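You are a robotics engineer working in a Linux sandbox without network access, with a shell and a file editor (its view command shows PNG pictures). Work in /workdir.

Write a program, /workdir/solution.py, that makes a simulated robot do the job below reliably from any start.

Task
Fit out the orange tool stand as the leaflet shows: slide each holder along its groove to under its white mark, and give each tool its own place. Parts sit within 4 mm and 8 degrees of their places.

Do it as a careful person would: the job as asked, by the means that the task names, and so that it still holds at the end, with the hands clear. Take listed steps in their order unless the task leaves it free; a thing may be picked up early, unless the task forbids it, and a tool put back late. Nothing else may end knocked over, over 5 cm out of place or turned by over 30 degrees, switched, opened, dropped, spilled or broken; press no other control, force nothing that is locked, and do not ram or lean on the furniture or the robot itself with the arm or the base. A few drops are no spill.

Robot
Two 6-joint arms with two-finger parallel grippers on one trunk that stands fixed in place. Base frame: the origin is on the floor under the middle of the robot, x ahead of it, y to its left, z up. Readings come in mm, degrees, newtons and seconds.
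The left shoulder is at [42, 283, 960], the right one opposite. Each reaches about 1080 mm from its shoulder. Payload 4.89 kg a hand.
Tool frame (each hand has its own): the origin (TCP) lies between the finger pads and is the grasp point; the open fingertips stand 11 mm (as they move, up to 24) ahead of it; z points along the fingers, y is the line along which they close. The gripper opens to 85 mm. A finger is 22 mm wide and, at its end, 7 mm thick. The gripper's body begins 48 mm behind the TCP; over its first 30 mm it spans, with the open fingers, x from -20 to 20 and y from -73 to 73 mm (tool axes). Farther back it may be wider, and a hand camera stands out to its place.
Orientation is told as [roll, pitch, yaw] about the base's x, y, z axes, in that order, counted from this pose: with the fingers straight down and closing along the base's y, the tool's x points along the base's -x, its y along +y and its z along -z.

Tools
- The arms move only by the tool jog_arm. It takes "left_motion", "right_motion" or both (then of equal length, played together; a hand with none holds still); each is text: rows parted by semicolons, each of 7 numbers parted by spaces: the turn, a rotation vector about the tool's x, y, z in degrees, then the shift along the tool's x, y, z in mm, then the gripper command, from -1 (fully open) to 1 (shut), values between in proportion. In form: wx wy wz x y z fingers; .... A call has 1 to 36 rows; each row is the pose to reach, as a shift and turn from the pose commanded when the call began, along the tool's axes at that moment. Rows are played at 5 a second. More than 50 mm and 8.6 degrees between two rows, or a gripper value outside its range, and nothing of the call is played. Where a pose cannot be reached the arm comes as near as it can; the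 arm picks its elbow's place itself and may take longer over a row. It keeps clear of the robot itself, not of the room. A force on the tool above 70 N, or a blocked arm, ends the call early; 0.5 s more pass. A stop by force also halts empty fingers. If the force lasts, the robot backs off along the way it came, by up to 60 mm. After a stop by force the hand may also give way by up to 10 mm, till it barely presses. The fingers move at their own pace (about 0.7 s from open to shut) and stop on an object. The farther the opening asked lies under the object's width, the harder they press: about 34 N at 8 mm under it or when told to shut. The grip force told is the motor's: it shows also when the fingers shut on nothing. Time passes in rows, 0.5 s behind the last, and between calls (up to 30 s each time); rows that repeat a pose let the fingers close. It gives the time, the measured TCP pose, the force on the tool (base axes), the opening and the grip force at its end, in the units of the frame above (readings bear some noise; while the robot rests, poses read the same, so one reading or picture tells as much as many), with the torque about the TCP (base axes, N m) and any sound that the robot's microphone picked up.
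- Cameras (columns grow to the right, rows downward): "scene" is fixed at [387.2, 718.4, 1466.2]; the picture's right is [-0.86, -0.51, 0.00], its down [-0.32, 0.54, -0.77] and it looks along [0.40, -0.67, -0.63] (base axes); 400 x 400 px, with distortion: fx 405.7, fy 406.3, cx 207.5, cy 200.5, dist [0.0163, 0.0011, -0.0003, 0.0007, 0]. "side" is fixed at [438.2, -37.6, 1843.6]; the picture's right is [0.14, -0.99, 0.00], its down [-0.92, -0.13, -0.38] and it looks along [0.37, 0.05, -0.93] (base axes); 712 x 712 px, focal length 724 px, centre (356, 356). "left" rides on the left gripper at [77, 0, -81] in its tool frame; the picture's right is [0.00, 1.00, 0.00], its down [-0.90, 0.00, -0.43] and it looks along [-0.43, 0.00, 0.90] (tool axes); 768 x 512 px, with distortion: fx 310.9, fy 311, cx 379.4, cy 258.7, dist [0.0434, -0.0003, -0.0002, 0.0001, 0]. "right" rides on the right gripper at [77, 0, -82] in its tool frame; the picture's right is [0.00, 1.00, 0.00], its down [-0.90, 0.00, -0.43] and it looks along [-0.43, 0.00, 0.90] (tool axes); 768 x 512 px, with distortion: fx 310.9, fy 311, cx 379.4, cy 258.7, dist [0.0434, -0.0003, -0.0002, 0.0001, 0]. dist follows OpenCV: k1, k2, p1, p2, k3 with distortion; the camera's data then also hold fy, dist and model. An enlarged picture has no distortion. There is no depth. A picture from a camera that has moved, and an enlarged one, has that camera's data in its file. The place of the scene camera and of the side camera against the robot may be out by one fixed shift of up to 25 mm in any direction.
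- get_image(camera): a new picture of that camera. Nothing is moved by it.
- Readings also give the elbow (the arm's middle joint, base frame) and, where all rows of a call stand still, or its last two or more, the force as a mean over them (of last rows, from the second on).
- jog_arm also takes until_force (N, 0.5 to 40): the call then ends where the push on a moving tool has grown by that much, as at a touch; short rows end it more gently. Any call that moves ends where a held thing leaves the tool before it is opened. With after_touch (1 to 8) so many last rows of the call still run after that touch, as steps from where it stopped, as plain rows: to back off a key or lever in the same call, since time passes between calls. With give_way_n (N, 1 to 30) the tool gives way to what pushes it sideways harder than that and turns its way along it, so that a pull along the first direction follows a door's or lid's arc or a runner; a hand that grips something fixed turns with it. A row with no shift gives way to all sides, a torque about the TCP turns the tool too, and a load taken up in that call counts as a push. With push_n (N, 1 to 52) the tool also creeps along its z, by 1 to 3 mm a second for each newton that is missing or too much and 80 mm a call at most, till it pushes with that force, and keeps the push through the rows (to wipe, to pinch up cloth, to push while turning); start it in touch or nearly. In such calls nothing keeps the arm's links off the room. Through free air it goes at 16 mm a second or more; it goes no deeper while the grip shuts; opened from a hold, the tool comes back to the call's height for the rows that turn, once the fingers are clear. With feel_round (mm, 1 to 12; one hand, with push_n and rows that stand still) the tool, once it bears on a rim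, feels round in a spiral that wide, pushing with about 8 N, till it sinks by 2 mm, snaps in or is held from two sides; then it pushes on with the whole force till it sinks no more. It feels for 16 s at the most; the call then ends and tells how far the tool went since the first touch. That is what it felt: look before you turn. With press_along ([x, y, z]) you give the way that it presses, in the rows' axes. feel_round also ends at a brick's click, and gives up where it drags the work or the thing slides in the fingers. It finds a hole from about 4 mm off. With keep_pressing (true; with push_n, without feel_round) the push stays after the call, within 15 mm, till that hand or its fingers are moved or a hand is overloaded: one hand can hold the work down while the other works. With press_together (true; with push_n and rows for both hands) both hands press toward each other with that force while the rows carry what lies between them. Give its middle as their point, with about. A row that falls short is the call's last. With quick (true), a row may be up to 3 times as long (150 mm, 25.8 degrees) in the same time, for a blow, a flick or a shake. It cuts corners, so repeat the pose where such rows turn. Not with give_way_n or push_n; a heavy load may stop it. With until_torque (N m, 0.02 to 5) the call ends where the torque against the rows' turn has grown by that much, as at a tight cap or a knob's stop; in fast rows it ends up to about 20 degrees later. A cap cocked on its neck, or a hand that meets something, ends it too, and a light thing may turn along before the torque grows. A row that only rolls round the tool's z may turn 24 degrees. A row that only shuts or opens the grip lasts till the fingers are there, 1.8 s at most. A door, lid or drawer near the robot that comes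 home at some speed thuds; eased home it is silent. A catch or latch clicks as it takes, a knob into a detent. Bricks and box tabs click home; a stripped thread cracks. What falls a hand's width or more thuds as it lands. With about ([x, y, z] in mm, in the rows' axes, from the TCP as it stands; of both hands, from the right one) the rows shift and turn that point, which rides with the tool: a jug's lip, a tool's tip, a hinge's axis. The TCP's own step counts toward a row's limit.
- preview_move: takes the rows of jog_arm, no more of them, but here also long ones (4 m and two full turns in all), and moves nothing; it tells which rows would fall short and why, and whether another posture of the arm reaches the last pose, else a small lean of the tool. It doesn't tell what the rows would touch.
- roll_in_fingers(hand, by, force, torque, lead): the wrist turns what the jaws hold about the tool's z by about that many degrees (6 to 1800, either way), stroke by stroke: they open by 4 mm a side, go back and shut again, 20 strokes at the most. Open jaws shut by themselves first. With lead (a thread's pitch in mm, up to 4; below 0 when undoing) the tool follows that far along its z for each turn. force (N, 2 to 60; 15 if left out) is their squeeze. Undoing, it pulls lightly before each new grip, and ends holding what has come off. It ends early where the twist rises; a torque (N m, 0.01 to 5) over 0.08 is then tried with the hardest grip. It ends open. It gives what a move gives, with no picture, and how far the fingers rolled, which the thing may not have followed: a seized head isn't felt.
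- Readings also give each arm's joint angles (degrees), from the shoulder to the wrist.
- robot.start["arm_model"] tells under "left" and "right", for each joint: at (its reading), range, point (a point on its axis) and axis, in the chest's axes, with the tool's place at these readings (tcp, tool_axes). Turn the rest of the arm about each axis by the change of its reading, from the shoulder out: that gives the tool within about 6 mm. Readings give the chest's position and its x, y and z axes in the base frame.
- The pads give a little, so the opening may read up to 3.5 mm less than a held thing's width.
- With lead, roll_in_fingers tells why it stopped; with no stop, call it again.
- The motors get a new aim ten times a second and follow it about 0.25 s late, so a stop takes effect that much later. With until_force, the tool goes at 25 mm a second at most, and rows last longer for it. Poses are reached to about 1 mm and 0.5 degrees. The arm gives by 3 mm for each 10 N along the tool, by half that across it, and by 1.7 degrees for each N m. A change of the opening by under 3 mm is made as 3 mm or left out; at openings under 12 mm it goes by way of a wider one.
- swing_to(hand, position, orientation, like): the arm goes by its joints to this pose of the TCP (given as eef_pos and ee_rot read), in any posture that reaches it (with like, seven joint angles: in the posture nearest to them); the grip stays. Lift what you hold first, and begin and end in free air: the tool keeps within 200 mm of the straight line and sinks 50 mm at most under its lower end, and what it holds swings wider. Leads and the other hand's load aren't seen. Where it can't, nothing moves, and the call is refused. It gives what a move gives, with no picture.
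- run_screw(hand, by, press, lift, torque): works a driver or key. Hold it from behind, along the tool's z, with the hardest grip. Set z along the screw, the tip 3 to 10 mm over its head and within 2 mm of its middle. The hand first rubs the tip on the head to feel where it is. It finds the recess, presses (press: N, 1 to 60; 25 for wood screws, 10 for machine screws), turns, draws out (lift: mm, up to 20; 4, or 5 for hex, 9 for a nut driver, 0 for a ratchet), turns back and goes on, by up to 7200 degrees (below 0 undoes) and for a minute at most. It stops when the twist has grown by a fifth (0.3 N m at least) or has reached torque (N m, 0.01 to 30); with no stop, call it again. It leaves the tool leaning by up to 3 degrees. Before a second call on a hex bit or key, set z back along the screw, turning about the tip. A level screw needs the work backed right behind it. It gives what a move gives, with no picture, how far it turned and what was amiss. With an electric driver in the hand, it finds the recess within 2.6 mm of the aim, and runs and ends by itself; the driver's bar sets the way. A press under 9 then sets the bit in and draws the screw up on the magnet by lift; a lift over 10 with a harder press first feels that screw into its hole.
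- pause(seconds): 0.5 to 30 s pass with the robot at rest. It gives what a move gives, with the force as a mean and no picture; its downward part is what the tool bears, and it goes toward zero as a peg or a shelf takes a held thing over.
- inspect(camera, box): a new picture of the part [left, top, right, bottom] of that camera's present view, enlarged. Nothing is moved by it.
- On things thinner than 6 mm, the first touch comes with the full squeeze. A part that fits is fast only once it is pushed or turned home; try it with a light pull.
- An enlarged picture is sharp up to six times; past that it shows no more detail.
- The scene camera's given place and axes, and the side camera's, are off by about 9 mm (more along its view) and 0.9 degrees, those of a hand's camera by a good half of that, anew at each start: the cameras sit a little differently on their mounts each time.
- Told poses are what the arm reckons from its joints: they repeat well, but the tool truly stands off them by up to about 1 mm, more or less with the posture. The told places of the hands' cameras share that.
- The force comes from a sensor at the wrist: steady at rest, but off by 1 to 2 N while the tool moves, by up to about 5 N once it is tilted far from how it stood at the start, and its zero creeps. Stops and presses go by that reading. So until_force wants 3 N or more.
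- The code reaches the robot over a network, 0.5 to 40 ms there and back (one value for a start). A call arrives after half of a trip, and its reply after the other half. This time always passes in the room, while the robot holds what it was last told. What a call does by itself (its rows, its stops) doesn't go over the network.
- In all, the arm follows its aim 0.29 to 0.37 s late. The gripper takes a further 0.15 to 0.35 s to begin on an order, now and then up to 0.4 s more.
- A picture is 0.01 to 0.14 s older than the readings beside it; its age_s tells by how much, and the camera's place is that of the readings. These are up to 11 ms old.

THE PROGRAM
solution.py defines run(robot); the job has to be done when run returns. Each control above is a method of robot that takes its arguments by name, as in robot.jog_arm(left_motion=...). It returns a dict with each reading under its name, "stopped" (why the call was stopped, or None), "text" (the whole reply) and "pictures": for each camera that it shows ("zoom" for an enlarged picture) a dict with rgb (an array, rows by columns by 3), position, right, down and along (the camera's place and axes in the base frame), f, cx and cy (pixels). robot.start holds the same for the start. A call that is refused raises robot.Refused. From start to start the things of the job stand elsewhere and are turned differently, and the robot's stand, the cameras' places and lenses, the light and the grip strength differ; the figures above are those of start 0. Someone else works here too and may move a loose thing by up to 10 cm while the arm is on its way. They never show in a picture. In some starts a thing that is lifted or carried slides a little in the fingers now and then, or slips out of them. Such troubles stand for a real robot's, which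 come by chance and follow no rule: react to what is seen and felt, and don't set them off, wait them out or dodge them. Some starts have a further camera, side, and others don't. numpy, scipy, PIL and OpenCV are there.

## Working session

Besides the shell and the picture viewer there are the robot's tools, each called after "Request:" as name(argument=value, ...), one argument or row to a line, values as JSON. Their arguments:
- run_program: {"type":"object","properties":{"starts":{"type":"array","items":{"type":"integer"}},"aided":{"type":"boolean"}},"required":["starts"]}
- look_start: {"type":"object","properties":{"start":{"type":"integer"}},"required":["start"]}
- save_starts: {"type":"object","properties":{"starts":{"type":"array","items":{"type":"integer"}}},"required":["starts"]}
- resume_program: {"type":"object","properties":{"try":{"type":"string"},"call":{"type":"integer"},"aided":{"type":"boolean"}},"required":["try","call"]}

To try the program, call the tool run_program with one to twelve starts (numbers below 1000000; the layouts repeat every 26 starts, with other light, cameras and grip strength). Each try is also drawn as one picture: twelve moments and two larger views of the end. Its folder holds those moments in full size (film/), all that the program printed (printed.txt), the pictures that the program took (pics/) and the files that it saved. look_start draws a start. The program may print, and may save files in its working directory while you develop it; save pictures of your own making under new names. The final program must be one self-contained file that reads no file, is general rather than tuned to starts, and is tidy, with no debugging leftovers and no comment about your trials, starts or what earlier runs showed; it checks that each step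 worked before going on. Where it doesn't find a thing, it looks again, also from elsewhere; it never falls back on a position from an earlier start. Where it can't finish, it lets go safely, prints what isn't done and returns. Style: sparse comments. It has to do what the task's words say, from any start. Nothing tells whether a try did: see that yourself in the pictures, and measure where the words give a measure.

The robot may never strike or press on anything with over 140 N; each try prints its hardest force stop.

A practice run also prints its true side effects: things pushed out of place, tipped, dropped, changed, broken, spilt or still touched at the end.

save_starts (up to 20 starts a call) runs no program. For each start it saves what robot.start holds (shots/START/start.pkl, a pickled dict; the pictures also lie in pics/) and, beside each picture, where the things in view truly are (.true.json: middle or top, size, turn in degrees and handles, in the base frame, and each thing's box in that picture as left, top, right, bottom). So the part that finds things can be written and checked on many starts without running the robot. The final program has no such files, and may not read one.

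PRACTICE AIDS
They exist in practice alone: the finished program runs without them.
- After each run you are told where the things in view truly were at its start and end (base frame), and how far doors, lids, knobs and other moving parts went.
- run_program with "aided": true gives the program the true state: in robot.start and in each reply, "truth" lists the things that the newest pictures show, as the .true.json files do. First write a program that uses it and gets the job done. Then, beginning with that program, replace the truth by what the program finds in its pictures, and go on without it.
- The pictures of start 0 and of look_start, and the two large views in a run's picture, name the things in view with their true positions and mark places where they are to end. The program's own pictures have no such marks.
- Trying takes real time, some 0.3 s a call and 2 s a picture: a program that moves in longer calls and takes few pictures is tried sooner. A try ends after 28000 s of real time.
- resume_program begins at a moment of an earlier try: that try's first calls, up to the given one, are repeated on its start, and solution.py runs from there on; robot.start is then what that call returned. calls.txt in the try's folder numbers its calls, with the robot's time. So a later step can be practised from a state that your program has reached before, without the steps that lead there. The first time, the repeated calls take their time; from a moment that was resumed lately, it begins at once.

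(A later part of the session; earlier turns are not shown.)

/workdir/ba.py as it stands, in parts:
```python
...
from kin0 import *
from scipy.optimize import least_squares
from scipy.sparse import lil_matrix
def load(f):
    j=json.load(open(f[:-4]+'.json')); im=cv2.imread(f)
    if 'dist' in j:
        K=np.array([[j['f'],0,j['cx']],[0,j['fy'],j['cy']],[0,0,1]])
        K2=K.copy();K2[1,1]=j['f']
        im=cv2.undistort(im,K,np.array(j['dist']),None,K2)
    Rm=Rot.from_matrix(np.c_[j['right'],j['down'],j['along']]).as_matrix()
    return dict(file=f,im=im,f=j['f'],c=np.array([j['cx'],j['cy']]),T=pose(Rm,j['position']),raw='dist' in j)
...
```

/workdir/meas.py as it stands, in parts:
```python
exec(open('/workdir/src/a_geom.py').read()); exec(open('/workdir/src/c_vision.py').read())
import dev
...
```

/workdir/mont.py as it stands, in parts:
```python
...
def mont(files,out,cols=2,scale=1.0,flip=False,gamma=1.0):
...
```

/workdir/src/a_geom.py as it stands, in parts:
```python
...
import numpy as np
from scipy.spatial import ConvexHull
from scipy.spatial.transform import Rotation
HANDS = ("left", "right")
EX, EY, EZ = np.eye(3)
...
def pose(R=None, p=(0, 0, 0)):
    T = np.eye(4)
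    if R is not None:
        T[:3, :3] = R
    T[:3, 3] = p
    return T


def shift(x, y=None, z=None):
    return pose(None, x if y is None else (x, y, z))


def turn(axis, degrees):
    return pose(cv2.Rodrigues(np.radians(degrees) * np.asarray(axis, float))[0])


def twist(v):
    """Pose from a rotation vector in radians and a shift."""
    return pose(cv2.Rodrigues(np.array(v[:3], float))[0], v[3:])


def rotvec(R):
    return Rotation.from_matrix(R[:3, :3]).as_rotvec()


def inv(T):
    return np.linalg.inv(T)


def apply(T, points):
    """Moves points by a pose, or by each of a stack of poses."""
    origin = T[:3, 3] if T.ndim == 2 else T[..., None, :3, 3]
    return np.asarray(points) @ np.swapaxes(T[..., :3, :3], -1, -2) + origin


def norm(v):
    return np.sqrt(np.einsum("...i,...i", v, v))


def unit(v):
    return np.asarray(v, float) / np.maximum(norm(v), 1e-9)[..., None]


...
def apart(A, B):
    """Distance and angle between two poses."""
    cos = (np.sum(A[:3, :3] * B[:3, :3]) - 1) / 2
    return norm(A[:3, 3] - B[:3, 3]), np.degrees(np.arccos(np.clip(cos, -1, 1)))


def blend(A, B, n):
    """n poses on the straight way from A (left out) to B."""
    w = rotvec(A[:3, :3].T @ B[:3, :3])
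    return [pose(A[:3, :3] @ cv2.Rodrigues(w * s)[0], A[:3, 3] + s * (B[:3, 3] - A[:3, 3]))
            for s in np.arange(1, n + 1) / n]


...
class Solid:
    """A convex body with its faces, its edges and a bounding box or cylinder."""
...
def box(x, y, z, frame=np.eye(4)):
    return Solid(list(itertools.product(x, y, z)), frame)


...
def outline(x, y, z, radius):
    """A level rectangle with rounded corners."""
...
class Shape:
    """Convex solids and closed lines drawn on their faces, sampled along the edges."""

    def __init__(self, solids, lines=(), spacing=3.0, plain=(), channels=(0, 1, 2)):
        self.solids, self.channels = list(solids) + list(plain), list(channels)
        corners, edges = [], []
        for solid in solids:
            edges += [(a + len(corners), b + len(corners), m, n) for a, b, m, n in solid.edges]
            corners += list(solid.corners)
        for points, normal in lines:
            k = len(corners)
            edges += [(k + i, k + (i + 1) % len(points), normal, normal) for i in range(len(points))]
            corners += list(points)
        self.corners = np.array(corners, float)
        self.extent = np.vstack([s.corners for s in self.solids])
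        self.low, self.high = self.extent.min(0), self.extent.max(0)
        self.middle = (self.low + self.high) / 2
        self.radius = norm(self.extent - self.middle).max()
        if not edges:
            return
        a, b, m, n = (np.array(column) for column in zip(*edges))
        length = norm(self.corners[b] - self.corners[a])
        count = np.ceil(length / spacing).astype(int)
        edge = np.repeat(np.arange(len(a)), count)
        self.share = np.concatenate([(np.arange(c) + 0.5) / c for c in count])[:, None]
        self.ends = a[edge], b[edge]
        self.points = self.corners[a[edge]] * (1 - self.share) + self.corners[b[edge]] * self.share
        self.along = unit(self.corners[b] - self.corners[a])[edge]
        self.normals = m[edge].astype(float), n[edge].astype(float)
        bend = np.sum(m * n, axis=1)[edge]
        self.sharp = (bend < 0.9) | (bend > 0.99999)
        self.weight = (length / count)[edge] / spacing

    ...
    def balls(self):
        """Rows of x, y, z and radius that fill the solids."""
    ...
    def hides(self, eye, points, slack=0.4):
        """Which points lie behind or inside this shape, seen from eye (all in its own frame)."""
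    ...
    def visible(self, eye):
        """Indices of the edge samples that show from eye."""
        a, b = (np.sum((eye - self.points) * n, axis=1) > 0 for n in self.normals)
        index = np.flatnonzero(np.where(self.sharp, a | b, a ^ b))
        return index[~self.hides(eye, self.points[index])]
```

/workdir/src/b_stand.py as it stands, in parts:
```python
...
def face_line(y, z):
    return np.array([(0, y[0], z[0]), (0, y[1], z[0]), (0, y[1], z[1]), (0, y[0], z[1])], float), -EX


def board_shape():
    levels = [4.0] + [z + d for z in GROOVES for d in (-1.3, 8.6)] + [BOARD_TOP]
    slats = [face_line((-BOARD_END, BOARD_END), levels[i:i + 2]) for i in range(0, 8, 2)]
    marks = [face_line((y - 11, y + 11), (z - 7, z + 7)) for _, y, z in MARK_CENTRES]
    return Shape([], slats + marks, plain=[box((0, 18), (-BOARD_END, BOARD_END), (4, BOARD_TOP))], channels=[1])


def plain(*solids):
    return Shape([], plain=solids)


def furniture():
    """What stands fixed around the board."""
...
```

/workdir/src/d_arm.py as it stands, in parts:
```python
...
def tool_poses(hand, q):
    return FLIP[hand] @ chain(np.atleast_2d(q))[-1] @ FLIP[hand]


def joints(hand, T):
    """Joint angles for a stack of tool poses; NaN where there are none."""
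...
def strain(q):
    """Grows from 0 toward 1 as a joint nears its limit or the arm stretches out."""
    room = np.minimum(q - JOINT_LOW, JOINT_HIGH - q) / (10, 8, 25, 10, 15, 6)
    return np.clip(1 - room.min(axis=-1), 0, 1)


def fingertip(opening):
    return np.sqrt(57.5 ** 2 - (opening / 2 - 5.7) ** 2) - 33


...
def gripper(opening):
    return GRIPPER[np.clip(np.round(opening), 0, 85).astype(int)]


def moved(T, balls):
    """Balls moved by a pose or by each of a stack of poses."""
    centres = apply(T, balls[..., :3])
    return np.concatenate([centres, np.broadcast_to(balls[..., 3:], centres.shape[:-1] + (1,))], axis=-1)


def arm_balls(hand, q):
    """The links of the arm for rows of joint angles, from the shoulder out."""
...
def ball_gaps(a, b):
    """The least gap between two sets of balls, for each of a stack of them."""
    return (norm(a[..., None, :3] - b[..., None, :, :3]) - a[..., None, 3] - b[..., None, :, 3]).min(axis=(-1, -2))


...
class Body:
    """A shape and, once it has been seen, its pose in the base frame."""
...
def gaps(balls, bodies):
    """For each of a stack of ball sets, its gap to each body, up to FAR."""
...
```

View /tmp/m.png

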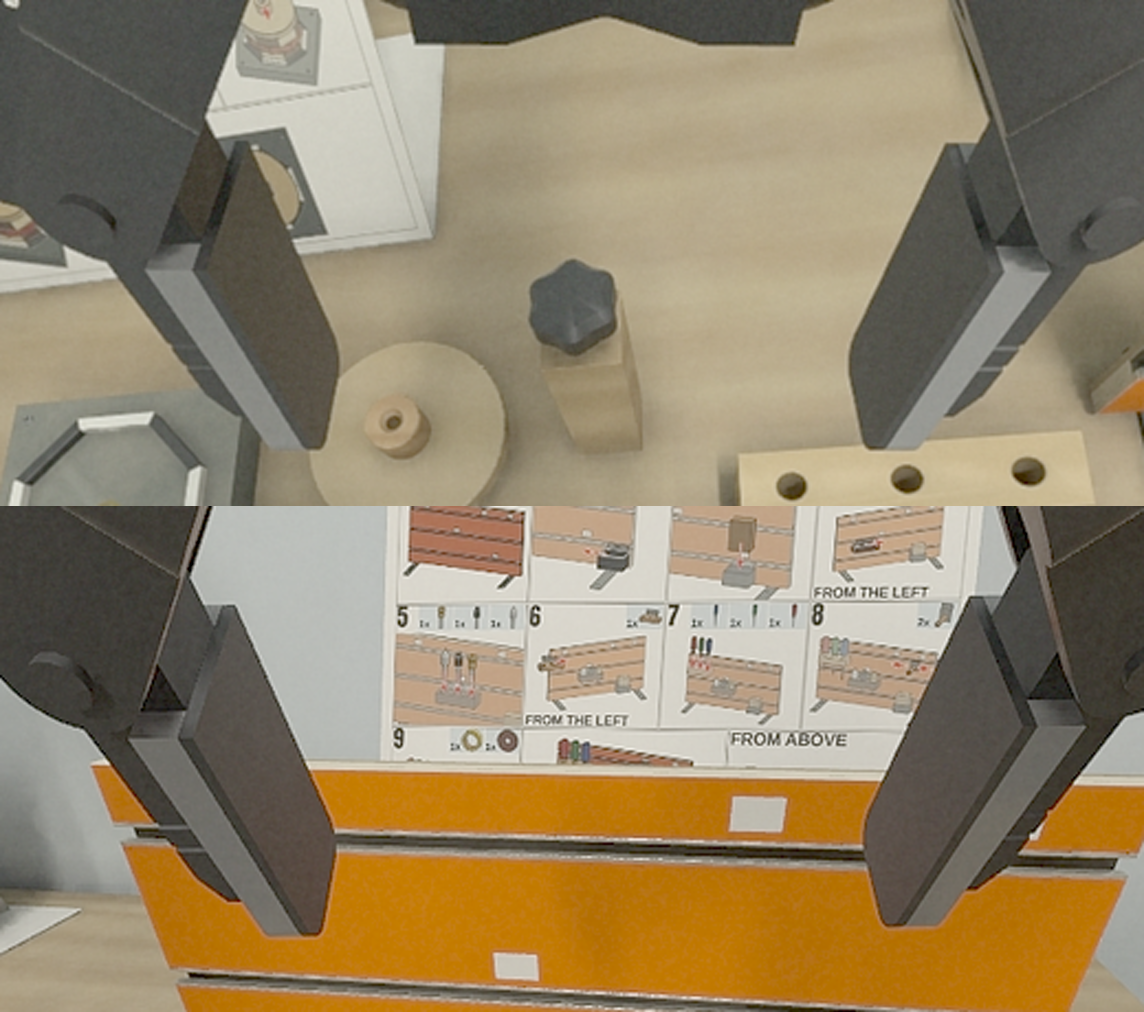

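```bash
cd /workdir && python3 - <<'E'
s=open('src/a_geom.py').read()
s=s.replace('''plain=(), channels=(0, 1, 2)):
        self.solids, self.channels = list(solids) + list(plain), list(channels)''','''plain=(), orange=False):
        self.solids, self.orange = list(solids) + list(plain), orange''')
s=s.replace('''"""Convex solids and closed lines drawn on their faces, sampled along the edges."""''','''"""Convex solids and closed lines on their faces, sampled along the edges. Plain solids show no edges;
    the lines of an orange shape run clockwise round its orange."""''')
open('src/a_geom.py','w').write(s)
s=open('src/b_stand.py').read()
s=s.replace("face_line((y - 11, y + 11), (z - 7, z + 7))","face_line((y + 11, y - 11), (z - 7, z + 7))").replace("channels=[1]","orange=True")
open('src/b_stand.py','w').write(s)
E
cat > src/e_vision.py <<'E'


# ---------------------------------------------------------------- pictures

class View:
    """An undistorted picture, the told pose of its camera and the balls of the robot in front of it."""

    def __init__(self, picture, mount, balls):
        self.rgb = np.ascontiguousarray(picture["rgb"], np.uint8)
        self.f, self.centre = float(picture["f"]), np.array([picture["cx"], picture["cy"]], float)
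        axes = np.column_stack([picture[k] for k in ("right", "down", "along")])
        self.told = pose(Rotation.from_matrix(axes).as_matrix(), picture["position"])
        self.mount, self.balls, self.size = mount, balls, np.array(self.rgb.shape[1::-1])
        r, g, b = cv2.split(16 * np.sqrt(cv2.GaussianBlur(self.rgb.astype(np.float32), (0, 0), 0.7) + 4))
        self.tone = cv2.merge([(r + 2 * g + b) / 4, 1.2 * (r - g), 0.8 * ((r + g) / 2 - b)])

    @property
    def T(self):
        return self.told @ self.mount

    def project(self, points):
        local = apply(inv(self.T), points)
        return local[..., :2] / np.maximum(local[..., 2:], 1.0) * self.f + self.centre

    def shows(self, points, others=()):
        """Which points are in the picture and behind neither the robot nor the other bodies."""
        pixels, eye = self.project(points), self.T[:3, 3]
        seen = np.all((pixels > 4) & (pixels < self.size - 5), axis=1) & ((points - eye) @ self.T[:3, 2] > 20)
        seen[seen] = ~behind(self.balls, eye, points[seen])
        for body in others:
            back = inv(body.T)
            seen[seen] = ~body.shape.hides(apply(back, eye), apply(back, points[seen]), 0.6)
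        return seen


def behind(balls, eye, points):
    """Which points lie behind the balls."""
    centres = balls[:, :3] - eye
    length = norm(points - eye)[:, None]
    along = (points - eye) / length @ centres.T
    inside = (balls[:, 3] + 0.8) ** 2 - norm(centres) ** 2 + along ** 2
    return np.any((inside > 0) & (along > 40) & (along < length), axis=1)


def sample(image, pixels):
    flat = pixels.reshape(-1, 2).astype(np.float32)
    padded = np.resize(flat, (-(-len(flat) // 1024), 1024, 2))
    values = cv2.remap(image, padded, None, cv2.INTER_LINEAR, borderMode=cv2.BORDER_REPLICATE)
    return values.reshape(-1, *image.shape[2:])[:len(flat)].reshape(pixels.shape[:-1] + image.shape[2:])


class Match:
    """The picture edges that lie near the edges of a posed shape."""

    def __init__(self, view, shape, T, others, reach):
        self.view = view
        index = shape.visible(apply(inv(T), view.T[:3, 3]))
        index = index[view.shows(apply(T, shape.points[index]), others)]
        world = apply(T, shape.points[index])
        pixels = view.project(world)
        tangent = view.project(world + shape.along[index] @ T[:3, :3].T) - pixels
        scale = view.f / np.maximum(norm(world - view.T[:3, 3]), 1)
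        keep = norm(tangent) > 0.15 * scale
        self.index, self.points, self.pixels = index[keep], shape.points[index[keep]], pixels[keep]
        self.weight = (shape.weight[index] * np.minimum(norm(tangent) / scale, 1))[keep]
        if not keep.any():
            return
        self.scale = np.median(scale)
        tangent = unit(tangent[keep])
        self.normal = tangent[:, ::-1] * (1, -1)
        half = int(np.clip(reach * self.scale, 3, 45)) + 2
        steps = np.arange(-half, half + 1)
        line = self.pixels[:, None] + steps[None, :, None] * self.normal[:, None]
        profile = sum(sample(view.tone, line + k * tangent[:, None]) for k in (-3, -1.5, 0, 1.5, 3)) / 5
        change = (profile[:, 2:] - profile[:, :-2]) / 2
        slope = np.maximum(change[..., 1], 0) if shape.orange else norm(change)
        before, here, after = slope[:, :-2], slope[:, 1:-1], slope[:, 2:]
        peak = np.where((here >= before) & (here > after), here, 0)
        fine = 0.5 * (before - after) / np.minimum(before - 2 * here + after, -1e-6)
        best = np.argsort(-peak, axis=1)[:, :5]
        self.offset = np.take_along_axis(steps[2:-2] + np.clip(fine, -0.5, 0.5), best, 1)
        floor = 6.0 if shape.orange else max(2.2 * np.percentile(slope, 35), 1.2)
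        contrast = np.maximum(np.take_along_axis(peak, best, 1) / floor - 0.6, 0) ** 2
        self.strength = contrast / (1 + contrast)

    def pull(self, points, spread):
        """Per sample: the way to the likeliest edge in pixels, the trust in it and how well it fits."""
        gone = np.sum((self.view.project(points) - self.pixels) * self.normal, axis=1)
        miss = self.offset - gone[:, None]
        chance = self.strength * np.exp(-0.5 * (miss / max(spread * self.scale, 0.8)) ** 2)
        total = chance.sum(axis=1) + 1e-9
        return (chance * miss).sum(axis=1) / total, self.weight * total / (total + 0.15), chance.max(axis=1)

    def equations(self, T, centre, spread):
        """Normal equations for a twist of the shape about centre."""
        points, camera = apply(T, self.points), self.view.T
        miss, trust, _ = self.pull(points, spread)
        local = apply(inv(camera), points)
        slope = np.c_[self.normal, -np.sum(self.normal * local[:, :2], axis=1) / local[:, 2]]
        slope = slope * (self.view.f / local[:, 2:]) @ camera[:3, :3].T
        J = np.c_[np.cross(points - centre, slope), slope]
        trust = trust / (1 + (0.3 * self.scale) ** 2)
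        return J.T @ (J * trust[:, None]), J.T @ (trust * miss)


def matches(views, shape, T, others, reach):
    found = [Match(view, shape, T, others, reach) for view in views]
    return [m for m in found if len(m.index) >= 6]


class Fit:
    """Moves a shape onto its edges. freedom has a column for each twist about the pivot that may happen.
    agreement is the share of the visible edges that the pictures confirm, seen their length in samples."""

    def __init__(self, views, shape, T, freedom, others=(), spreads=(3.0, 1.2, 0.5), pivot=None):
        state, self.information = np.zeros(freedom.shape[1]), np.zeros((6, 6))
        self.pivot = shape.middle if pivot is None else pivot
        for spread in spreads:
            found = matches(views, shape, T, others, 2.5 * spread)
            for _ in range(10 if found else 0):
                centre = apply(T, self.pivot)
                self.information, g = map(sum, zip(*(m.equations(T, centre, spread) for m in found)))
                H = freedom.T @ self.information @ freedom + np.eye(len(state))
                step = 1.3 * np.linalg.solve(H, freedom.T @ g - state)
                state, move = state + step, freedom @ step
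                T = shift(centre) @ twist(move) @ shift(-centre) @ T
                if norm(move[3:]) + shape.radius * norm(move[:3]) < 0.02 * spread:
                    break
        self.T, self.seen = T, sum(m.weight.sum() for m in found)
        self.agreement = sum(m.weight @ m.pull(apply(T, m.points), 0.5)[2] for m in found) / (self.seen + 3.0)


def freedoms(turns=(0, 0, 0), shifts=(0, 0, 0), frame=np.eye(4)):
    """Columns for Fit from the degrees and mm that are likely about and along a frame's axes."""
    return np.kron(np.eye(2), frame[:3, :3]) * np.r_[np.radians(turns), shifts]


def pads():
    tip = fingertip(WIDE_OPEN)
    face = outline((-11, 11), (tip - 37.5, tip), 0, 2.0)
    return Shape([Solid(np.vstack([face[:, [0, 2, 1]] + (0, side * y, 0) for y in (42.5, 50)])) for side in (-1, 1)],
                 spacing=1.5)
E
git mv 2>/dev/null; mv src/c_vision.py /tmp/c_vision_old.py
cat > lib.py <<'E'
import glob,json,sys,time,os
for _f in sorted(glob.glob('/workdir/src/[a-h]_*.py')): exec(compile(open(_f).read(),_f,'exec'))
from mont import mont
np.set_printoptions(precision=2,suppress=True,linewidth=200)
def picture(f):
    j=json.load(open(f[:-4]+'.json')); j['rgb']=cv2.imread(f)[...,::-1]; return j
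def overlay(view,shape,T,others=(),crop=True,size=500,flip=True):
    im=(255*(view.rgb[...,::-1]/255.)**0.7).astype(np.uint8).copy()
    i=shape.visible(apply(inv(T),view.T[:3,3])); P=apply(T,shape.points[i]); P=P[view.shows(P,others)]
    px=view.project(P)
    lo=np.maximum(px.min(0)-15,0).astype(int) if crop and len(px) else np.zeros(2,int); hi=np.minimum(px.max(0)+15,view.size).astype(int) if crop and len(px) else view.size
    s=size/max(hi-lo); im=cv2.resize(im[lo[1]:hi[1],lo[0]:hi[0]],None,fx=s,fy=s,interpolation=cv2.INTER_CUBIC)
    for p in (px-lo+0.5)*s-0.5: cv2.circle(im,(int(p[0]*16),int(p[1]*16)),14,(0,255,0),-1,cv2.LINE_AA,4)
    return im[::-1,::-1].copy() if flip else im
def six(T): return np.r_[np.degrees(rotvec(T)),T[:3,3]]
E
cat > /tmp/t.py <<'E'
exec(open('/workdir/lib.py').read())
P=pads(); ims=[]
for run,ns in ('006_start0',[3,7,9,22,42,44,60,66,68]),('006_start26',[3,7,9,22,42,44,60,66,68]):
  for n in ns:
    v=View(picture(f'/workdir/runs/{run}/pics/{n:03d}_zoom.png'),np.eye(4),np.zeros((0,4)))
    if v.f>400: continue
    T0=v.told@inv(CAMERA); best=None
    for d in (0,0,0),(0,0,6),(0,0,-6),(4,0,0),(-4,0,0),(0,4,0),(0,-4,0):
        f=Fit([v],P,T0@shift(*d),freedoms((.3,.3,.3),(6,6,6),T0),spreads=(3,1.5,0.7,0.3),pivot=CAMERA[:3,3])
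        if best is None or f.agreement>best.agreement: best=f
    M=inv(v.told)@T0@inv(best.T)@v.told
    print(run,n,six(M),round(best.agreement,2))
    if n in (3,60): ims.append(overlay(v,P,best.T,size=900))
mont(ims,'/tmp/m.png',1)
E
python3 /tmp/t.py
```

```text
006_start0 3 [ 0.21  0.28  0.07 -1.76 -0.09  9.32] 0.54
006_start0 7 [ 0.31  0.    0.22 -1.03 -0.57  8.82] 0.51
006_start0 9 [-0.11  0.43  0.11 -1.92 -0.28  9.43] 0.61
006_start0 42 [ 0.16 -0.03 -0.23  1.    5.    1.37] 0.51
006_start0 44 [ 0.13 -0.07  0.06  1.1   4.58  1.17] 0.48
006_start0 60 [ 0.09 -0.15  0.04  1.4   4.91  1.45] 0.52
006_start0 66 [-0.32 -0.24  0.1   1.53  4.78  1.68] 0.52
006_start0 68 [-0.   -0.28 -0.01  1.52  4.27  2.99] 0.51
006_start26 3 [0.22 0.19 0.48 1.89 2.17 5.61] 0.57
006_start26 7 [-0.12  0.32  0.5  -1.01 -0.34  0.74] 0.54
006_start26 9 [-0.09  0.13  0.8   2.24  2.14  5.84] 0.64
006_start26 42 [-0.11  0.43  0.05 -1.3   1.78  3.62] 0.51
006_start26 44 [-0.08  0.51  0.01 -1.51  1.84  3.56] 0.49
006_start26 60 [0.22 0.5  0.34 1.52 4.01 8.13] 0.53
006_start26 66 [ 0.1   0.47 -0.03 -1.41  2.84  1.76] 0.46
006_start26 68 [-0.02  0.56  0.13 -1.49  2.    3.38] 0.54
```

View /tmp/m.png

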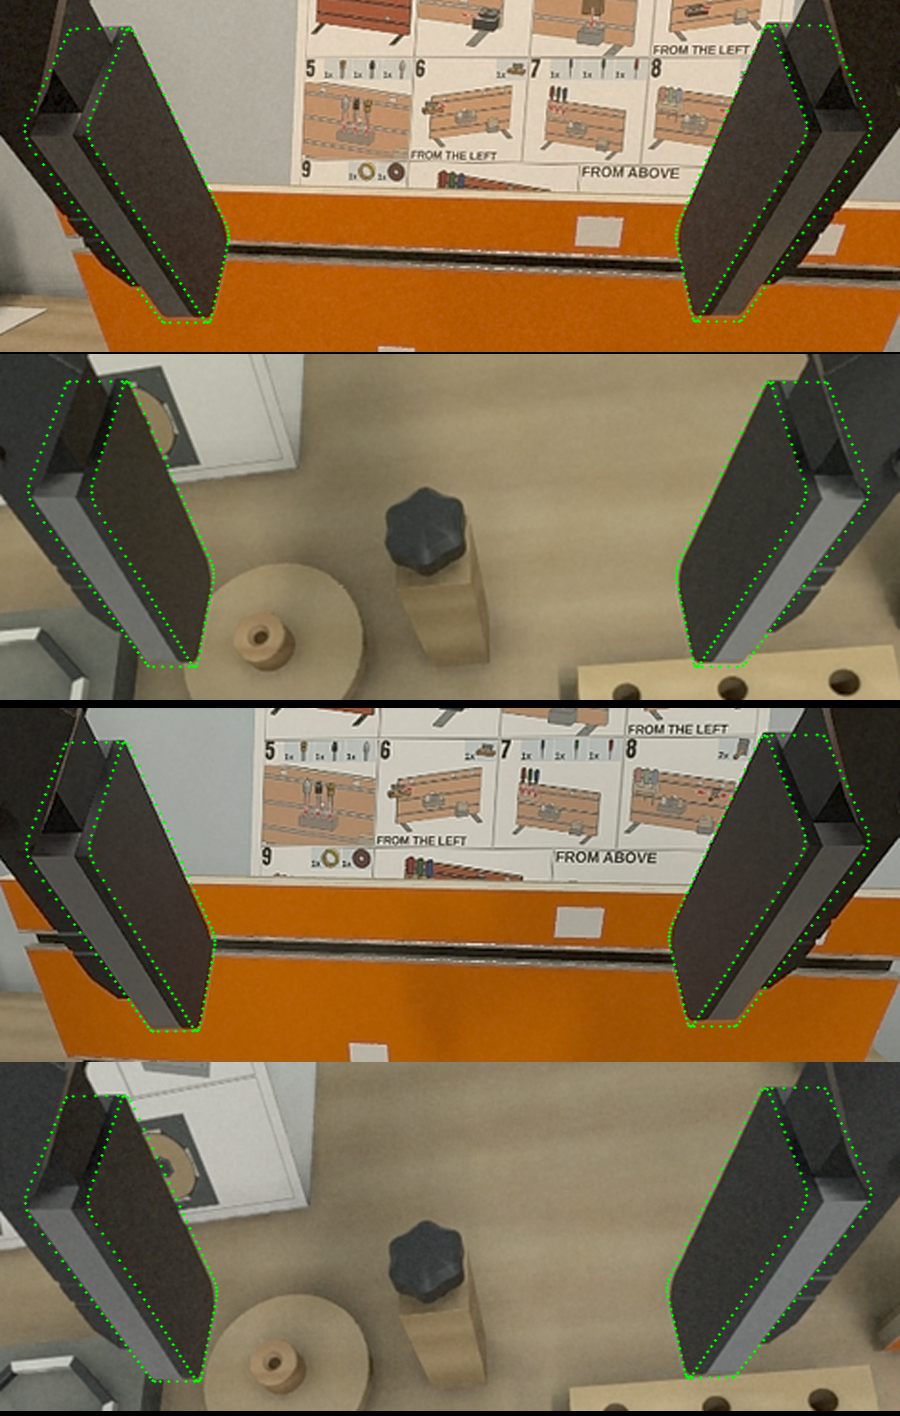

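```bash
cd /workdir && python3 - <<'E'
s=open('src/e_vision.py').read()
i=s.index('\n\ndef pads():')
open('/tmp/pads.py','w').write(s[i:])
s=s[:i]
s+='''

# ---------------------------------------------------------------- finding the stand

def find_stand(views, rng):
    """The stand's rough pose: where its face covers the most orange and its surroundings the least."""
    y, z = np.meshgrid(np.arange(-240, 241, 20.0), [-12, 15, 35, 70, 110, 150, 190, 230, 255])
    points = np.c_[0 * y.ravel(), y.ravel(), z.ravel()]
    sign = np.where((np.abs(points[:, 1]) < BOARD_END) & (points[:, 2] > 0) & (points[:, 2] < BOARD_TOP), 1.0, -2.0)
    masks = []
    for view in views:
        r, g, b = cv2.split(cv2.GaussianBlur(view.rgb.astype(np.float32), (0, 0), 1) + 4)
        mask = ((r > 1.5 * g) & (r > 3.6 * b) & (g > 1.4 * b) & (r > 60)).astype(np.float32)
        masks.append(cv2.GaussianBlur(np.pad(mask[1:-1, 1:-1], 1), (0, 0), 3))
    trials = rng.normal(size=(6000, 4)) * (130, 130, 25, 10) + (900, 0, 750, 0)
    for _ in range(12):
        T = np.tile(np.eye(4), (len(trials), 1, 1))
        T[:, :3, :3], T[:, :3, 3] = Rotation.from_euler("z", trials[:, 3:], degrees=True).as_matrix(), trials[:, :3]
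        score = sum(sample(mask, view.project(apply(T, points))) @ sign for view, mask in zip(views, masks))
        best = trials[np.argsort(-score)[:40]]
        trials = rng.multivariate_normal(best.mean(0), 1.5 * np.cov(best.T) + 0.05 * np.eye(4), 600)
    return T[np.argmax(score)]


def calibrate(views, board, mounts):
    """Fits the board's pose and the cameras' true seats on their mounts to all views of it."""
    sway = np.diag(np.r_[np.radians([0.06] * 3), [0.5] * 3] ** 2)
    for spreads in (8, 4, 2, 1), (2, 1, 0.5):
        fits = [(view, Fit([view], board.shape, board.T, freedoms((1, 1, 1), (10, 10, 10)), spreads=spreads))
                for view in views]
        fits = [(view, inv(view.T), fit) for view, fit in fits if fit.seen > 120 and fit.agreement > 0.5]
        if {id(view.mount) for view, _, _ in fits} != set(map(id, mounts)):
            return False
        roots = [np.linalg.cholesky(np.linalg.inv(np.linalg.inv(fit.information + 1e-6 * np.eye(6)) + sway)).T
                 for _, _, fit in fits]

        def settle(x):
            for k, mount in enumerate(mounts):
                mount[:] = twist(x[6 * k:6 * k + 6])
            board.T = twist(x[12:])

        def misses(x):
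            settle(x)
            rows = [x[:12] / np.tile(np.r_[np.radians([0.5] * 3), [5.0] * 3], 2), x[12:14] / 2e-4]
            for (view, back, fit), root in zip(fits, roots):
                seen = view.T @ back @ fit.T
                rows.append(root @ np.r_[rotvec(seen @ inv(board.T)), apply(seen, fit.pivot) - apply(board.T, fit.pivot)])
            return np.concatenate(rows)

        start = np.concatenate([np.r_[rotvec(T), T[:3, 3]] for T in (*mounts, board.T)])
        settle(least_squares(misses, start, loss="soft_l1", f_scale=2, x_scale=np.tile([0.003] * 3 + [1] * 3, 3)).x)
    return True
'''
open('src/e_vision.py','w').write(s)
s=open('src/a_geom.py').read()
s=s.replace('''from scipy.spatial import ConvexHull''','''from scipy.optimize import least_squares
from scipy.sparse.csgraph import dijkstra
from scipy.spatial import ConvexHull''')
open('src/a_geom.py','w').write(s)
E
cat > src/g_hand.py <<'E'


# ---------------------------------------------------------------- moving

class Trouble(Exception):
    """A step did not go as planned."""


class Dropped(Trouble):
    pass


STRIDE = np.array([14, 14, 9, 5, 5, 3.0])


class Arm:
    """One arm: its readings, the pose it was last told, its camera and what it holds."""

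    def __init__(self, robot, hand, rng):
        self.robot, self.hand, self.rng = robot, hand, rng
        self.mount, self.asked = np.eye(4), WIDE_OPEN
        self.other = self.load = self.hold = None
        self.read(robot.start)
        self.aim = self.T
        self.side = FLIP[hand][1, 1]
        self.rest = joints(hand, shift(400, 560 * self.side, 1170) @ FINGERS_DOWN)[0]

    def read(self, reply):
        rot, place, self.opening, force, angles = (reply[f"{self.hand}_{key}"] for key in
                                                   ("ee_rot", "eef_pos", "opening", "contact_force", "joint angles"))
        self.T = pose(Rotation.from_euler("xyz", rot, degrees=True).as_matrix(), place) @ FINGERS_DOWN
        self.force, self.q = np.array(force, float), np.delete(np.array(angles, float), 2)

    def look(self, at=None, zoom=1.0):
        """A picture of the camera's whole view, or an enlarged one round a point."""
        picture = self.robot.start["pictures"][self.hand]
        size = np.array(picture["rgb"].shape[1::-1])
        corner = np.zeros(2)
        if at is not None:
            local = apply(inv(self.T @ CAMERA @ self.mount), at)
            corner = np.clip(local[:2] / local[2] * picture["f"] + size / 2 - size / zoom / 2, 0, size - size / zoom)
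        reply = self.robot.inspect(camera=self.hand, box=[int(v) for v in (*corner, *(corner + size / zoom))])
        self.read(reply)
        balls = [arm.balls(arm.q[None], arm.opening)[0] for arm in (self, self.other)]
        return View(reply["pictures"]["zoom"], self.mount, np.vstack([balls[0][:-3], balls[1]]))

    def play(self, poses, **options):
        """Takes the tool through the poses. Returns False if it was stopped on the way."""
        while poses:
            back, rows = inv(self.aim), []
            for T in poses[:36]:
                if apart(self.aim, T)[1] > 150:
                    break
                step = back @ T
                rows.append(" ".join(f"{v:.4f}" for v in (*np.degrees(rotvec(step)), *step[:3, 3], 1 - self.asked / 42.5)))
            reply = self.robot.jog_arm(**{self.hand + "_motion": ";".join(rows)}, **options)
            self.read(reply)
            self.aim, poses = self.T if reply["stopped"] else poses[len(rows) - 1], poses[len(rows):]
            if self.load and self.opening < self.held_width - 4.5 and self.opening < self.asked + 3:
                raise Dropped(f"the {self.load.name} left the fingers")
            if reply["stopped"]:
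                return False
            distance, degrees = apart(self.aim, self.T)
            if distance > 8 or degrees > 4:
                self.aim = self.T
                return False
        return True

    def grip(self, opening):
        self.asked = float(np.clip(opening, 0, WIDE_OPEN))
        self.play([self.aim])

    def line(self, T, step=40.0, **options):
        distance, degrees = apart(self.aim, T)
        return self.play(blend(self.aim, T, int(max(distance / step, degrees / min(step, 7))) + 1) + [T], **options)

    def balls(self, q, opening, load=None):
        """The arm, the balls of a load in the tool's frame, and the gripper, for rows of joint angles."""
        T = tool_poses(self.hand, q)
        carried = [] if load is None else [moved(T, load)]
        return np.concatenate([arm_balls(self.hand, q), *carried, moved(T, gripper(opening))], axis=1)

    def own_gap(self, balls, other_q):
        """How far these balls keep from the trunk, the arm's own links and the other arm."""
        body = np.concatenate([balls[:, :33], balls[:, -9:]], axis=1)
        other = self.other.balls(other_q[None], WIDE_OPEN)
        return np.min([(balls[:, 20:, 0] - balls[:, 20:, 3]).min(axis=1) - 200,
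                       ball_gaps(balls[:, -3:], balls[:, :24]) + 5, ball_gaps(balls[:, -12:-3], balls[:, :19]) - 20,
                       ball_gaps(body, np.concatenate([other[:, :33], other[:, -9:]], axis=1)) - 45], axis=0)

    def clearance(self, q, bodies):
        load = moved(self.hold, self.load.balls) if self.load else None
        balls = self.balls(q, max(self.opening, self.asked), load)
        return np.minimum(gaps(balls, bodies).min(axis=1, initial=FAR), self.own_gap(balls, self.other.q))

    def way(self, goal, bodies, allowed=None):
        """Joint angles to pass on a free way to goal, or None. allowed tells where the tool may go."""
        ends = np.array([self.q, goal])
        tips, room = tool_poses(self.hand, ends)[:, :3, 3], self.clearance(ends, bodies)

        def free(q):
            places = tool_poses(self.hand, q)[:, :3, 3]
            away = norm(places[:, None] - tips)
            good = self.clearance(q, bodies) > np.minimum((room - 1 + 0.12 * away).min(axis=1), 16)
            return good if allowed is None else good & (allowed(places) | (away.min(axis=1) < 60))

        def free_between(a, b):
            q = np.linspace(a, b, int(norm((b - a) * STRIDE) / 14) + 3)
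            return free(q[::4]).all() and free(q).all()

        if free_between(*ends):
            return [goal]
        for count in 120, 400:
            share = np.clip(self.rng.uniform(-0.5, 1.5, (count, 1)), 0, 1)
            T = tool_poses(self.hand, ends[0] + share * (ends[1] - ends[0]))
            size = self.rng.uniform(0.1, 1, (count, 1))
            T[:, :3, 3] += size * self.rng.uniform((-220, -150, -20), (60, 150, 300), (count, 3))
            T[:, :3, :3] = Rotation.from_rotvec(0.2 * size * self.rng.normal(size=(count, 3))).as_matrix() @ T[:, :3, :3]
            q = joints(self.hand, T)
            q = q[~np.isnan(q[:, 0])]
            nodes = np.vstack([ends, q[free(q)]])
            cost, known = norm((nodes[:, None] - nodes) * STRIDE) + 150, set()
            for _ in range(3 * count):
                before, path = dijkstra(cost, indices=0, return_predecessors=True)[1], [1]
                while path[-1] > 0:
                    path.append(before[path[-1]])
                if path[-1] < 0:
                    break
                for i, j in sorted(zip(path, path[1:]), key=lambda edge: cost[edge]):
                    if (i, j) not in known and not free_between(nodes[i], nodes[j]):
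                        cost[i, j] = cost[j, i] = 0
                        break
                    known.add((i, j))
                else:
                    return list(nodes[path[-2::-1]])
        return None

    def travel(self, goal, bodies, allowed=None):
        """Goes through free air to the joint angles goal."""
        way = self.way(goal, bodies, allowed)
        if way is None:
            raise Trouble("there is no free way for the arm")
        poses = []
        for a, b in zip([self.q] + way, way):
            share = np.linspace(0, 1, 41)
            fine = tool_poses(self.hand, a + share[:, None] * (b - a))
            time = np.cumsum([0] + [max(d / 45, r / 7.7, 1e-6) for d, r in map(apart, fine, fine[1:])])
            steps = np.r_[0.4, np.ones(int(time[-1])), 0.5, 0.15]
            share = np.interp(np.cumsum(steps) / steps.sum() * time[-1], time, share)
            poses += list(tool_poses(self.hand, a + share[:, None] * (b - a)))
        if not self.play(poses + poses[-1:]):
            raise Trouble("the arm was stopped on its way")
E
cat > src/h_job.py <<'E'


# ---------------------------------------------------------------- the job

class Workshop:
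    """What is known of the bench, and how to learn more by looking."""

    def __init__(self, robot):
        self.rng = np.random.default_rng(1)
        self.left, self.right = self.arms = [Arm(robot, hand, self.rng) for hand in HANDS]
        self.left.other, self.right.other = self.right, self.left
        self.fixed = {name: Body(name, shape) for name, shape in furniture().items()}
        self.board = self.fixed["board"]
        self.parts = {}
        self.unexplored = Body("unexplored bench", plain(box((-282, 411), (-451, 960), (0, 115))))

    def bodies(self, *but):
        everything = [*self.fixed.values(), *self.parts.values(), self.unexplored]
        return [body for body in everything if body.T is not None and body not in but]

    def park(self, arm):
        if np.abs(arm.q - arm.rest).max() > 3:
            arm.travel(arm.rest, self.bodies())

    def go(self, arm, q):
        self.park(arm.other)
        arm.travel(q, self.bodies(arm.load))

    def vantage(self, arms, points, need, distance, used=()):
        """The arm and joint angles from which a camera sees the most of the points, from a new side."""
        count, rng = 4000, self.rng
        target = points[rng.choice(len(points), count, p=need / need.sum())]
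        along = unit(rng.normal(size=(count, 3)) * (0.5, 0.5, 0) + (0.2, 0, -1))
        right = unit(np.cross(rng.normal(size=(count, 3)), along))
        eyes = target - along * distance * rng.uniform(0.85, 1.3, (count, 1))
        cameras = np.tile(np.eye(4), (count, 1, 1))
        cameras[:, :3] = np.stack([right, np.cross(along, right), along, eyes], axis=-1)
        cameras = cameras @ turn(EX, -12)
        options = []
        for arm in arms:
            q = joints(arm.hand, cameras @ inv(CAMERA))
            index = np.flatnonzero(~np.isnan(q[:, 0]))
            local = apply(inv(cameras[index]), points)
            x, y = local[..., 0] / local[..., 2], local[..., 1] / local[..., 2]
            seen = (local[..., 2] > 0) & (np.abs(x) < 1.0) & (y > -0.68) & (y < 0.15)
            a, b = apply(inv(self.board.T), eyes[index])[:, None] - 9 * EX, apply(inv(self.board.T), points) - 9 * EX
            cross = a + (b - a) * (a[..., :1] / (a - b)[..., :1])
            seen &= (a[..., 0] * b[..., 0] > 0) | (np.abs(cross[..., 1]) > BOARD_END + 12) | (cross[..., 2] > BOARD_TOP + 20)
            gain = (seen * np.minimum(distance / norm(local), 1) ** 1.5) @ need
            gain *= np.exp(-norm((q[index] - arm.q) * STRIDE) / 3000) * (1 - 0.5 * strain(q[index]))
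            for view in used:
                gain *= np.clip(norm(eyes[index] - view.T[:3, 3]) / (0.5 * distance), 0.1, 1)
            options += [(g, arm, q[i]) for g, i in zip(gain, index) if g > 0]
        options.sort(key=lambda option: -option[0])
        for gain, arm, q in options[:300]:
            balls = arm.balls(q[None], WIDE_OPEN)
            if min(gaps(balls, self.bodies()).min(), arm.own_gap(balls, arm.other.rest)[0]) > 18:
                return gain, arm, q
        return 0, None, None

    def locate_stand(self):
        views = []
        for pitch, yaw in (-35, -12), (-20, 15), (-45, -35):
            for arm in self.arms:
                T = shift(540, 270 * arm.side, 1150) @ turn(EZ, yaw * arm.side) @ turn(EY, pitch) @ FINGERS_DOWN
                arm.asked = WIDE_OPEN
                arm.travel(joints(arm.hand, T)[0], [])
            views += [arm.look() for arm in self.arms]
            self.board.T = find_stand(views, self.rng)
            if self.calibrate(views):
                return views
        raise Trouble("the orange stand is not to be seen")

    def calibrate(self, views):
        found = calibrate(views, self.board, [arm.mount for arm in self.arms])
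        for body in self.fixed.values():
            body.T = self.board.T
        return found

    def bench_points(self, spacing):
        x, y = np.meshgrid(np.arange(BENCH_LOW[0] + 15, BENCH_HIGH[0], spacing), np.arange(BENCH_LOW[1] + 15, 560, spacing))
        points = apply(self.board.T, np.c_[x.ravel(), y.ravel(), np.full(x.size, 15.0)])
        return points[self.board.shape.distance(apply(inv(self.board.T), points)) > 12]

    def survey(self):
        views = self.locate_stand()
        self.unexplored.T = self.board.T
        points = self.bench_points(35)
        x, y = apply(inv(self.board.T), points)[:, :2].T
        need, close = np.where(x < 0, 1.0, np.where(y > 0, 0.7, 0.4)), []
        for arm in self.arms:
            for _ in range(5):
                mine = np.clip(0.5 + arm.side * y / 200, 0, 1)
                gain, _, q = self.vantage([arm], points, need * mine, 300, close)
                if gain < 2:
                    break
                self.go(arm, q)
                close.append(arm.look())
                nearness = np.minimum(300 / norm(points - close[-1].T[:3, 3]), 1) ** 1.5
                need = need * (1 - 0.6 * nearness * close[-1].shows(points, [self.board]))
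        self.calibrate(views + close)
        self.unexplored.T = None
        return views + close


def run(robot):
    Workshop(robot).survey()
E
cat > build.py <<'E'
import glob,sys
src=''.join(open(f).read() for f in sorted(glob.glob('/workdir/src/[a-h]_*.py')))
for extra in sys.argv[1:]: src+='\n\n'+open(extra).read()
open('/workdir/solution.py','w').write(src)
print(len(src.splitlines()),'lines')
E
cat > dev_survey.py <<'E'
def run(robot):
    import pickle,time
    np.set_printoptions(precision=2,suppress=True,linewidth=200)
    t=time.process_time()
    w=Workshop(robot); views=w.survey()
    six=lambda T: np.r_[np.degrees(rotvec(T)),T[:3,3]]
    print(len(views),six(w.board.T),six(w.left.mount),six(w.right.mount),time.process_time()-t)
    pickle.dump(dict(board=w.board.T,mounts=[a.mount for a in w.arms],views=[dict(png=cv2.imencode('.png',v.rgb)[1],f=v.f,c=v.centre,told=v.told,balls=v.balls,hand=int(v.mount is w.right.mount)) for v in views]),open('survey.pkl','wb'))
E
python3 build.py dev_survey.py
cat > /tmp/t.py <<'E'
exec(open('/workdir/lib.py').read())
for run in '006_start0','006_start26':
    M=[np.eye(4),np.eye(4)]; V=[]
    for f in sorted(glob.glob(f'/workdir/runs/{run}/pics/*_zoom.png')):
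        n=int(f.split('/')[-1][:3]); v=View(picture(f),M[n<40],np.zeros((0,4)))
        v.balls=moved(v.told@inv(CAMERA),gripper(85))[:-3]
        if v.f<400: V.append(v)
    t=time.time(); B=Body('b',board_shape(),find_stand([V[0],V[-3]],np.random.default_rng(0))); print(len(V),six(B.T),time.time()-t)
    print(calibrate(V,B,M),six(B.T),six(M[0]),six(M[1]),time.time()-t)
    for v in V:
        f=Fit([v],B.shape,B.T,freedoms((0,0,0),(2,2,2)),spreads=(1,.5)); print('  ',round(f.seen),round(f.agreement,2),f.T[:3,3]-B.T[:3,3])
E
python3 /tmp/t.py
```

```text
847 lines
15 [  0.     0.    -0.24 877.02  -0.86 732.43] 0.3527193069458008
False [  0.     0.    -0.24 877.02  -0.86 732.43] [0. 0. 0. 0. 0. 0.] [0. 0. 0. 0. 0. 0.] 0.7282083034515381
   1255 0.2 [-8.92  0.03  0.62]
   1169 0.03 [ 1.49 -0.09 -2.43]
   941 0.2 [-3.6   0.11 -1.5 ]
   1133 0.23 [-2.93  1.51  1.06]
   976 0.23 [-6.93  0.51  6.62]
   0 0.0 [0. 0. 0.]
   1240 0.11 [4.24 0.11 4.35]
   1151 0.06 [ 5.5  -0.82  1.41]
   950 0.19 [-0.54  0.08  9.52]
   1145 0.21 [-0.51 -1.02 -5.46]
   939 0.22 [-2.77  0.01 -1.32]
   213 0.15 [-1.74  0.01  5.04]
   406 0.0 [-0.01  0.   -0.09]
   0 0.0 [0. 0. 0.]
   0 0.0 [0. 0. 0.]
15 [  0.     0.     1.9  878.29  -1.02 735.19] 0.3203999996185303
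False [  0.     0.     1.9  878.29  -1.02 735.19] [0. 0. 0. 0. 0. 0.] [0. 0. 0. 0. 0. 0.] 0.7512092590332031
   1252 0.01 [-5.97 -0.2   0.79]
   1168 0.09 [ 7.68  0.13 -3.38]
   978 0.16 [-3.21 -0.17 10.28]
   1135 0.13 [-6.53  1.21 -1.28]
   974 0.12 [2.08 0.42 3.28]
   0 0.0 [0. 0. 0.]
   1240 0.08 [ 0.65 -0.51  5.36]
   1161 0.03 [ 0.84 -0.01 -0.73]
   900 0.08 [-3.62 -1.26  6.62]
   1109 0.07 [-2.19 -0.53  7.21]
   956 0.1 [0.69 0.02 2.65]
   210 0.14 [-0.94 -0.03  3.94]
   387 0.01 [ 0.43  0.02 -3.16]
   0 0.0 [0. 0. 0.]
   0 0.0 [0. 0. 0.]
```

```bash
cd /workdir && sed -i 's/np.maximum(change\[..., 1\], 0) if shape.orange/np.maximum(-change[..., 1], 0) if shape.orange/' src/e_vision.py && python3 /tmp/t.py
```

```text
15 [  0.     0.    -0.24 877.02  -0.86 732.43] 0.3818778991699219
True [ -0.    -0.     0.03 877.38  -0.45 738.71] [-0.35 -0.26  0.05  1.41  4.33  1.57] [-0.34  0.37  0.17 -1.38 -0.97  8.59] 1.078866720199585
   1243 0.72 [ 0.36 -0.12 -0.24]
   1127 0.63 [ 0.03 -0.03 -0.1 ]
   938 0.71 [ 0.01 -0.23  0.09]
   1113 0.7 [-0.15 -0.4  -0.29]
   953 0.68 [-0.02 -0.51  0.53]
   0 0.0 [0. 0. 0.]
   1225 0.69 [ 0.05  0.16 -0.14]
   1124 0.61 [0.28 0.18 0.16]
   937 0.71 [-0.29  0.17  0.14]
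   1143 0.69 [-0.23  0.35  0.14]
   911 0.66 [0.28 0.44 0.19]
   217 0.67 [-0.46  0.08 -0.67]
   466 0.69 [ 0.15 -0.05  0.  ]
   0 0.0 [0. 0. 0.]
   0 0.0 [0. 0. 0.]
15 [  0.     0.     1.9  878.29  -1.02 735.19] 0.32593536376953125
True [  0.    -0.     0.01 877.54  -0.9  740.36] [-0.47  0.53  0.41  2.28  3.76  6.76] [-0.1  -0.28  1.03  2.25  2.76  3.34] 1.042551040649414
   1228 0.72 [ 0.07  0.81 -0.03]
   1129 0.65 [-0.68  0.52  0.05]
   948 0.73 [ 0.58  0.22 -0.58]
   1128 0.74 [0.11 1.97 0.8 ]
   958 0.7 [-0.91  0.85 -0.26]
   0 0.0 [0. 0. 0.]
   1229 0.68 [-0.03 -0.25 -0.1 ]
   1077 0.61 [-0.3  -0.31  0.12]
   933 0.73 [ 0.72  0.07 -0.5 ]
   1123 0.7 [ 0.36 -0.81  0.31]
   898 0.66 [-0.54 -0.95 -0.27]
   181 0.71 [ 1.06 -1.97  0.34]
   533 0.69 [ 0.44 -0.54 -0.43]
   0 0.0 [0. 0. 0.]
   0 0.0 [0. 0. 0.]
```

```bash
cd /workdir && python3 build.py dev_survey.py
```

```text
847 lines
```

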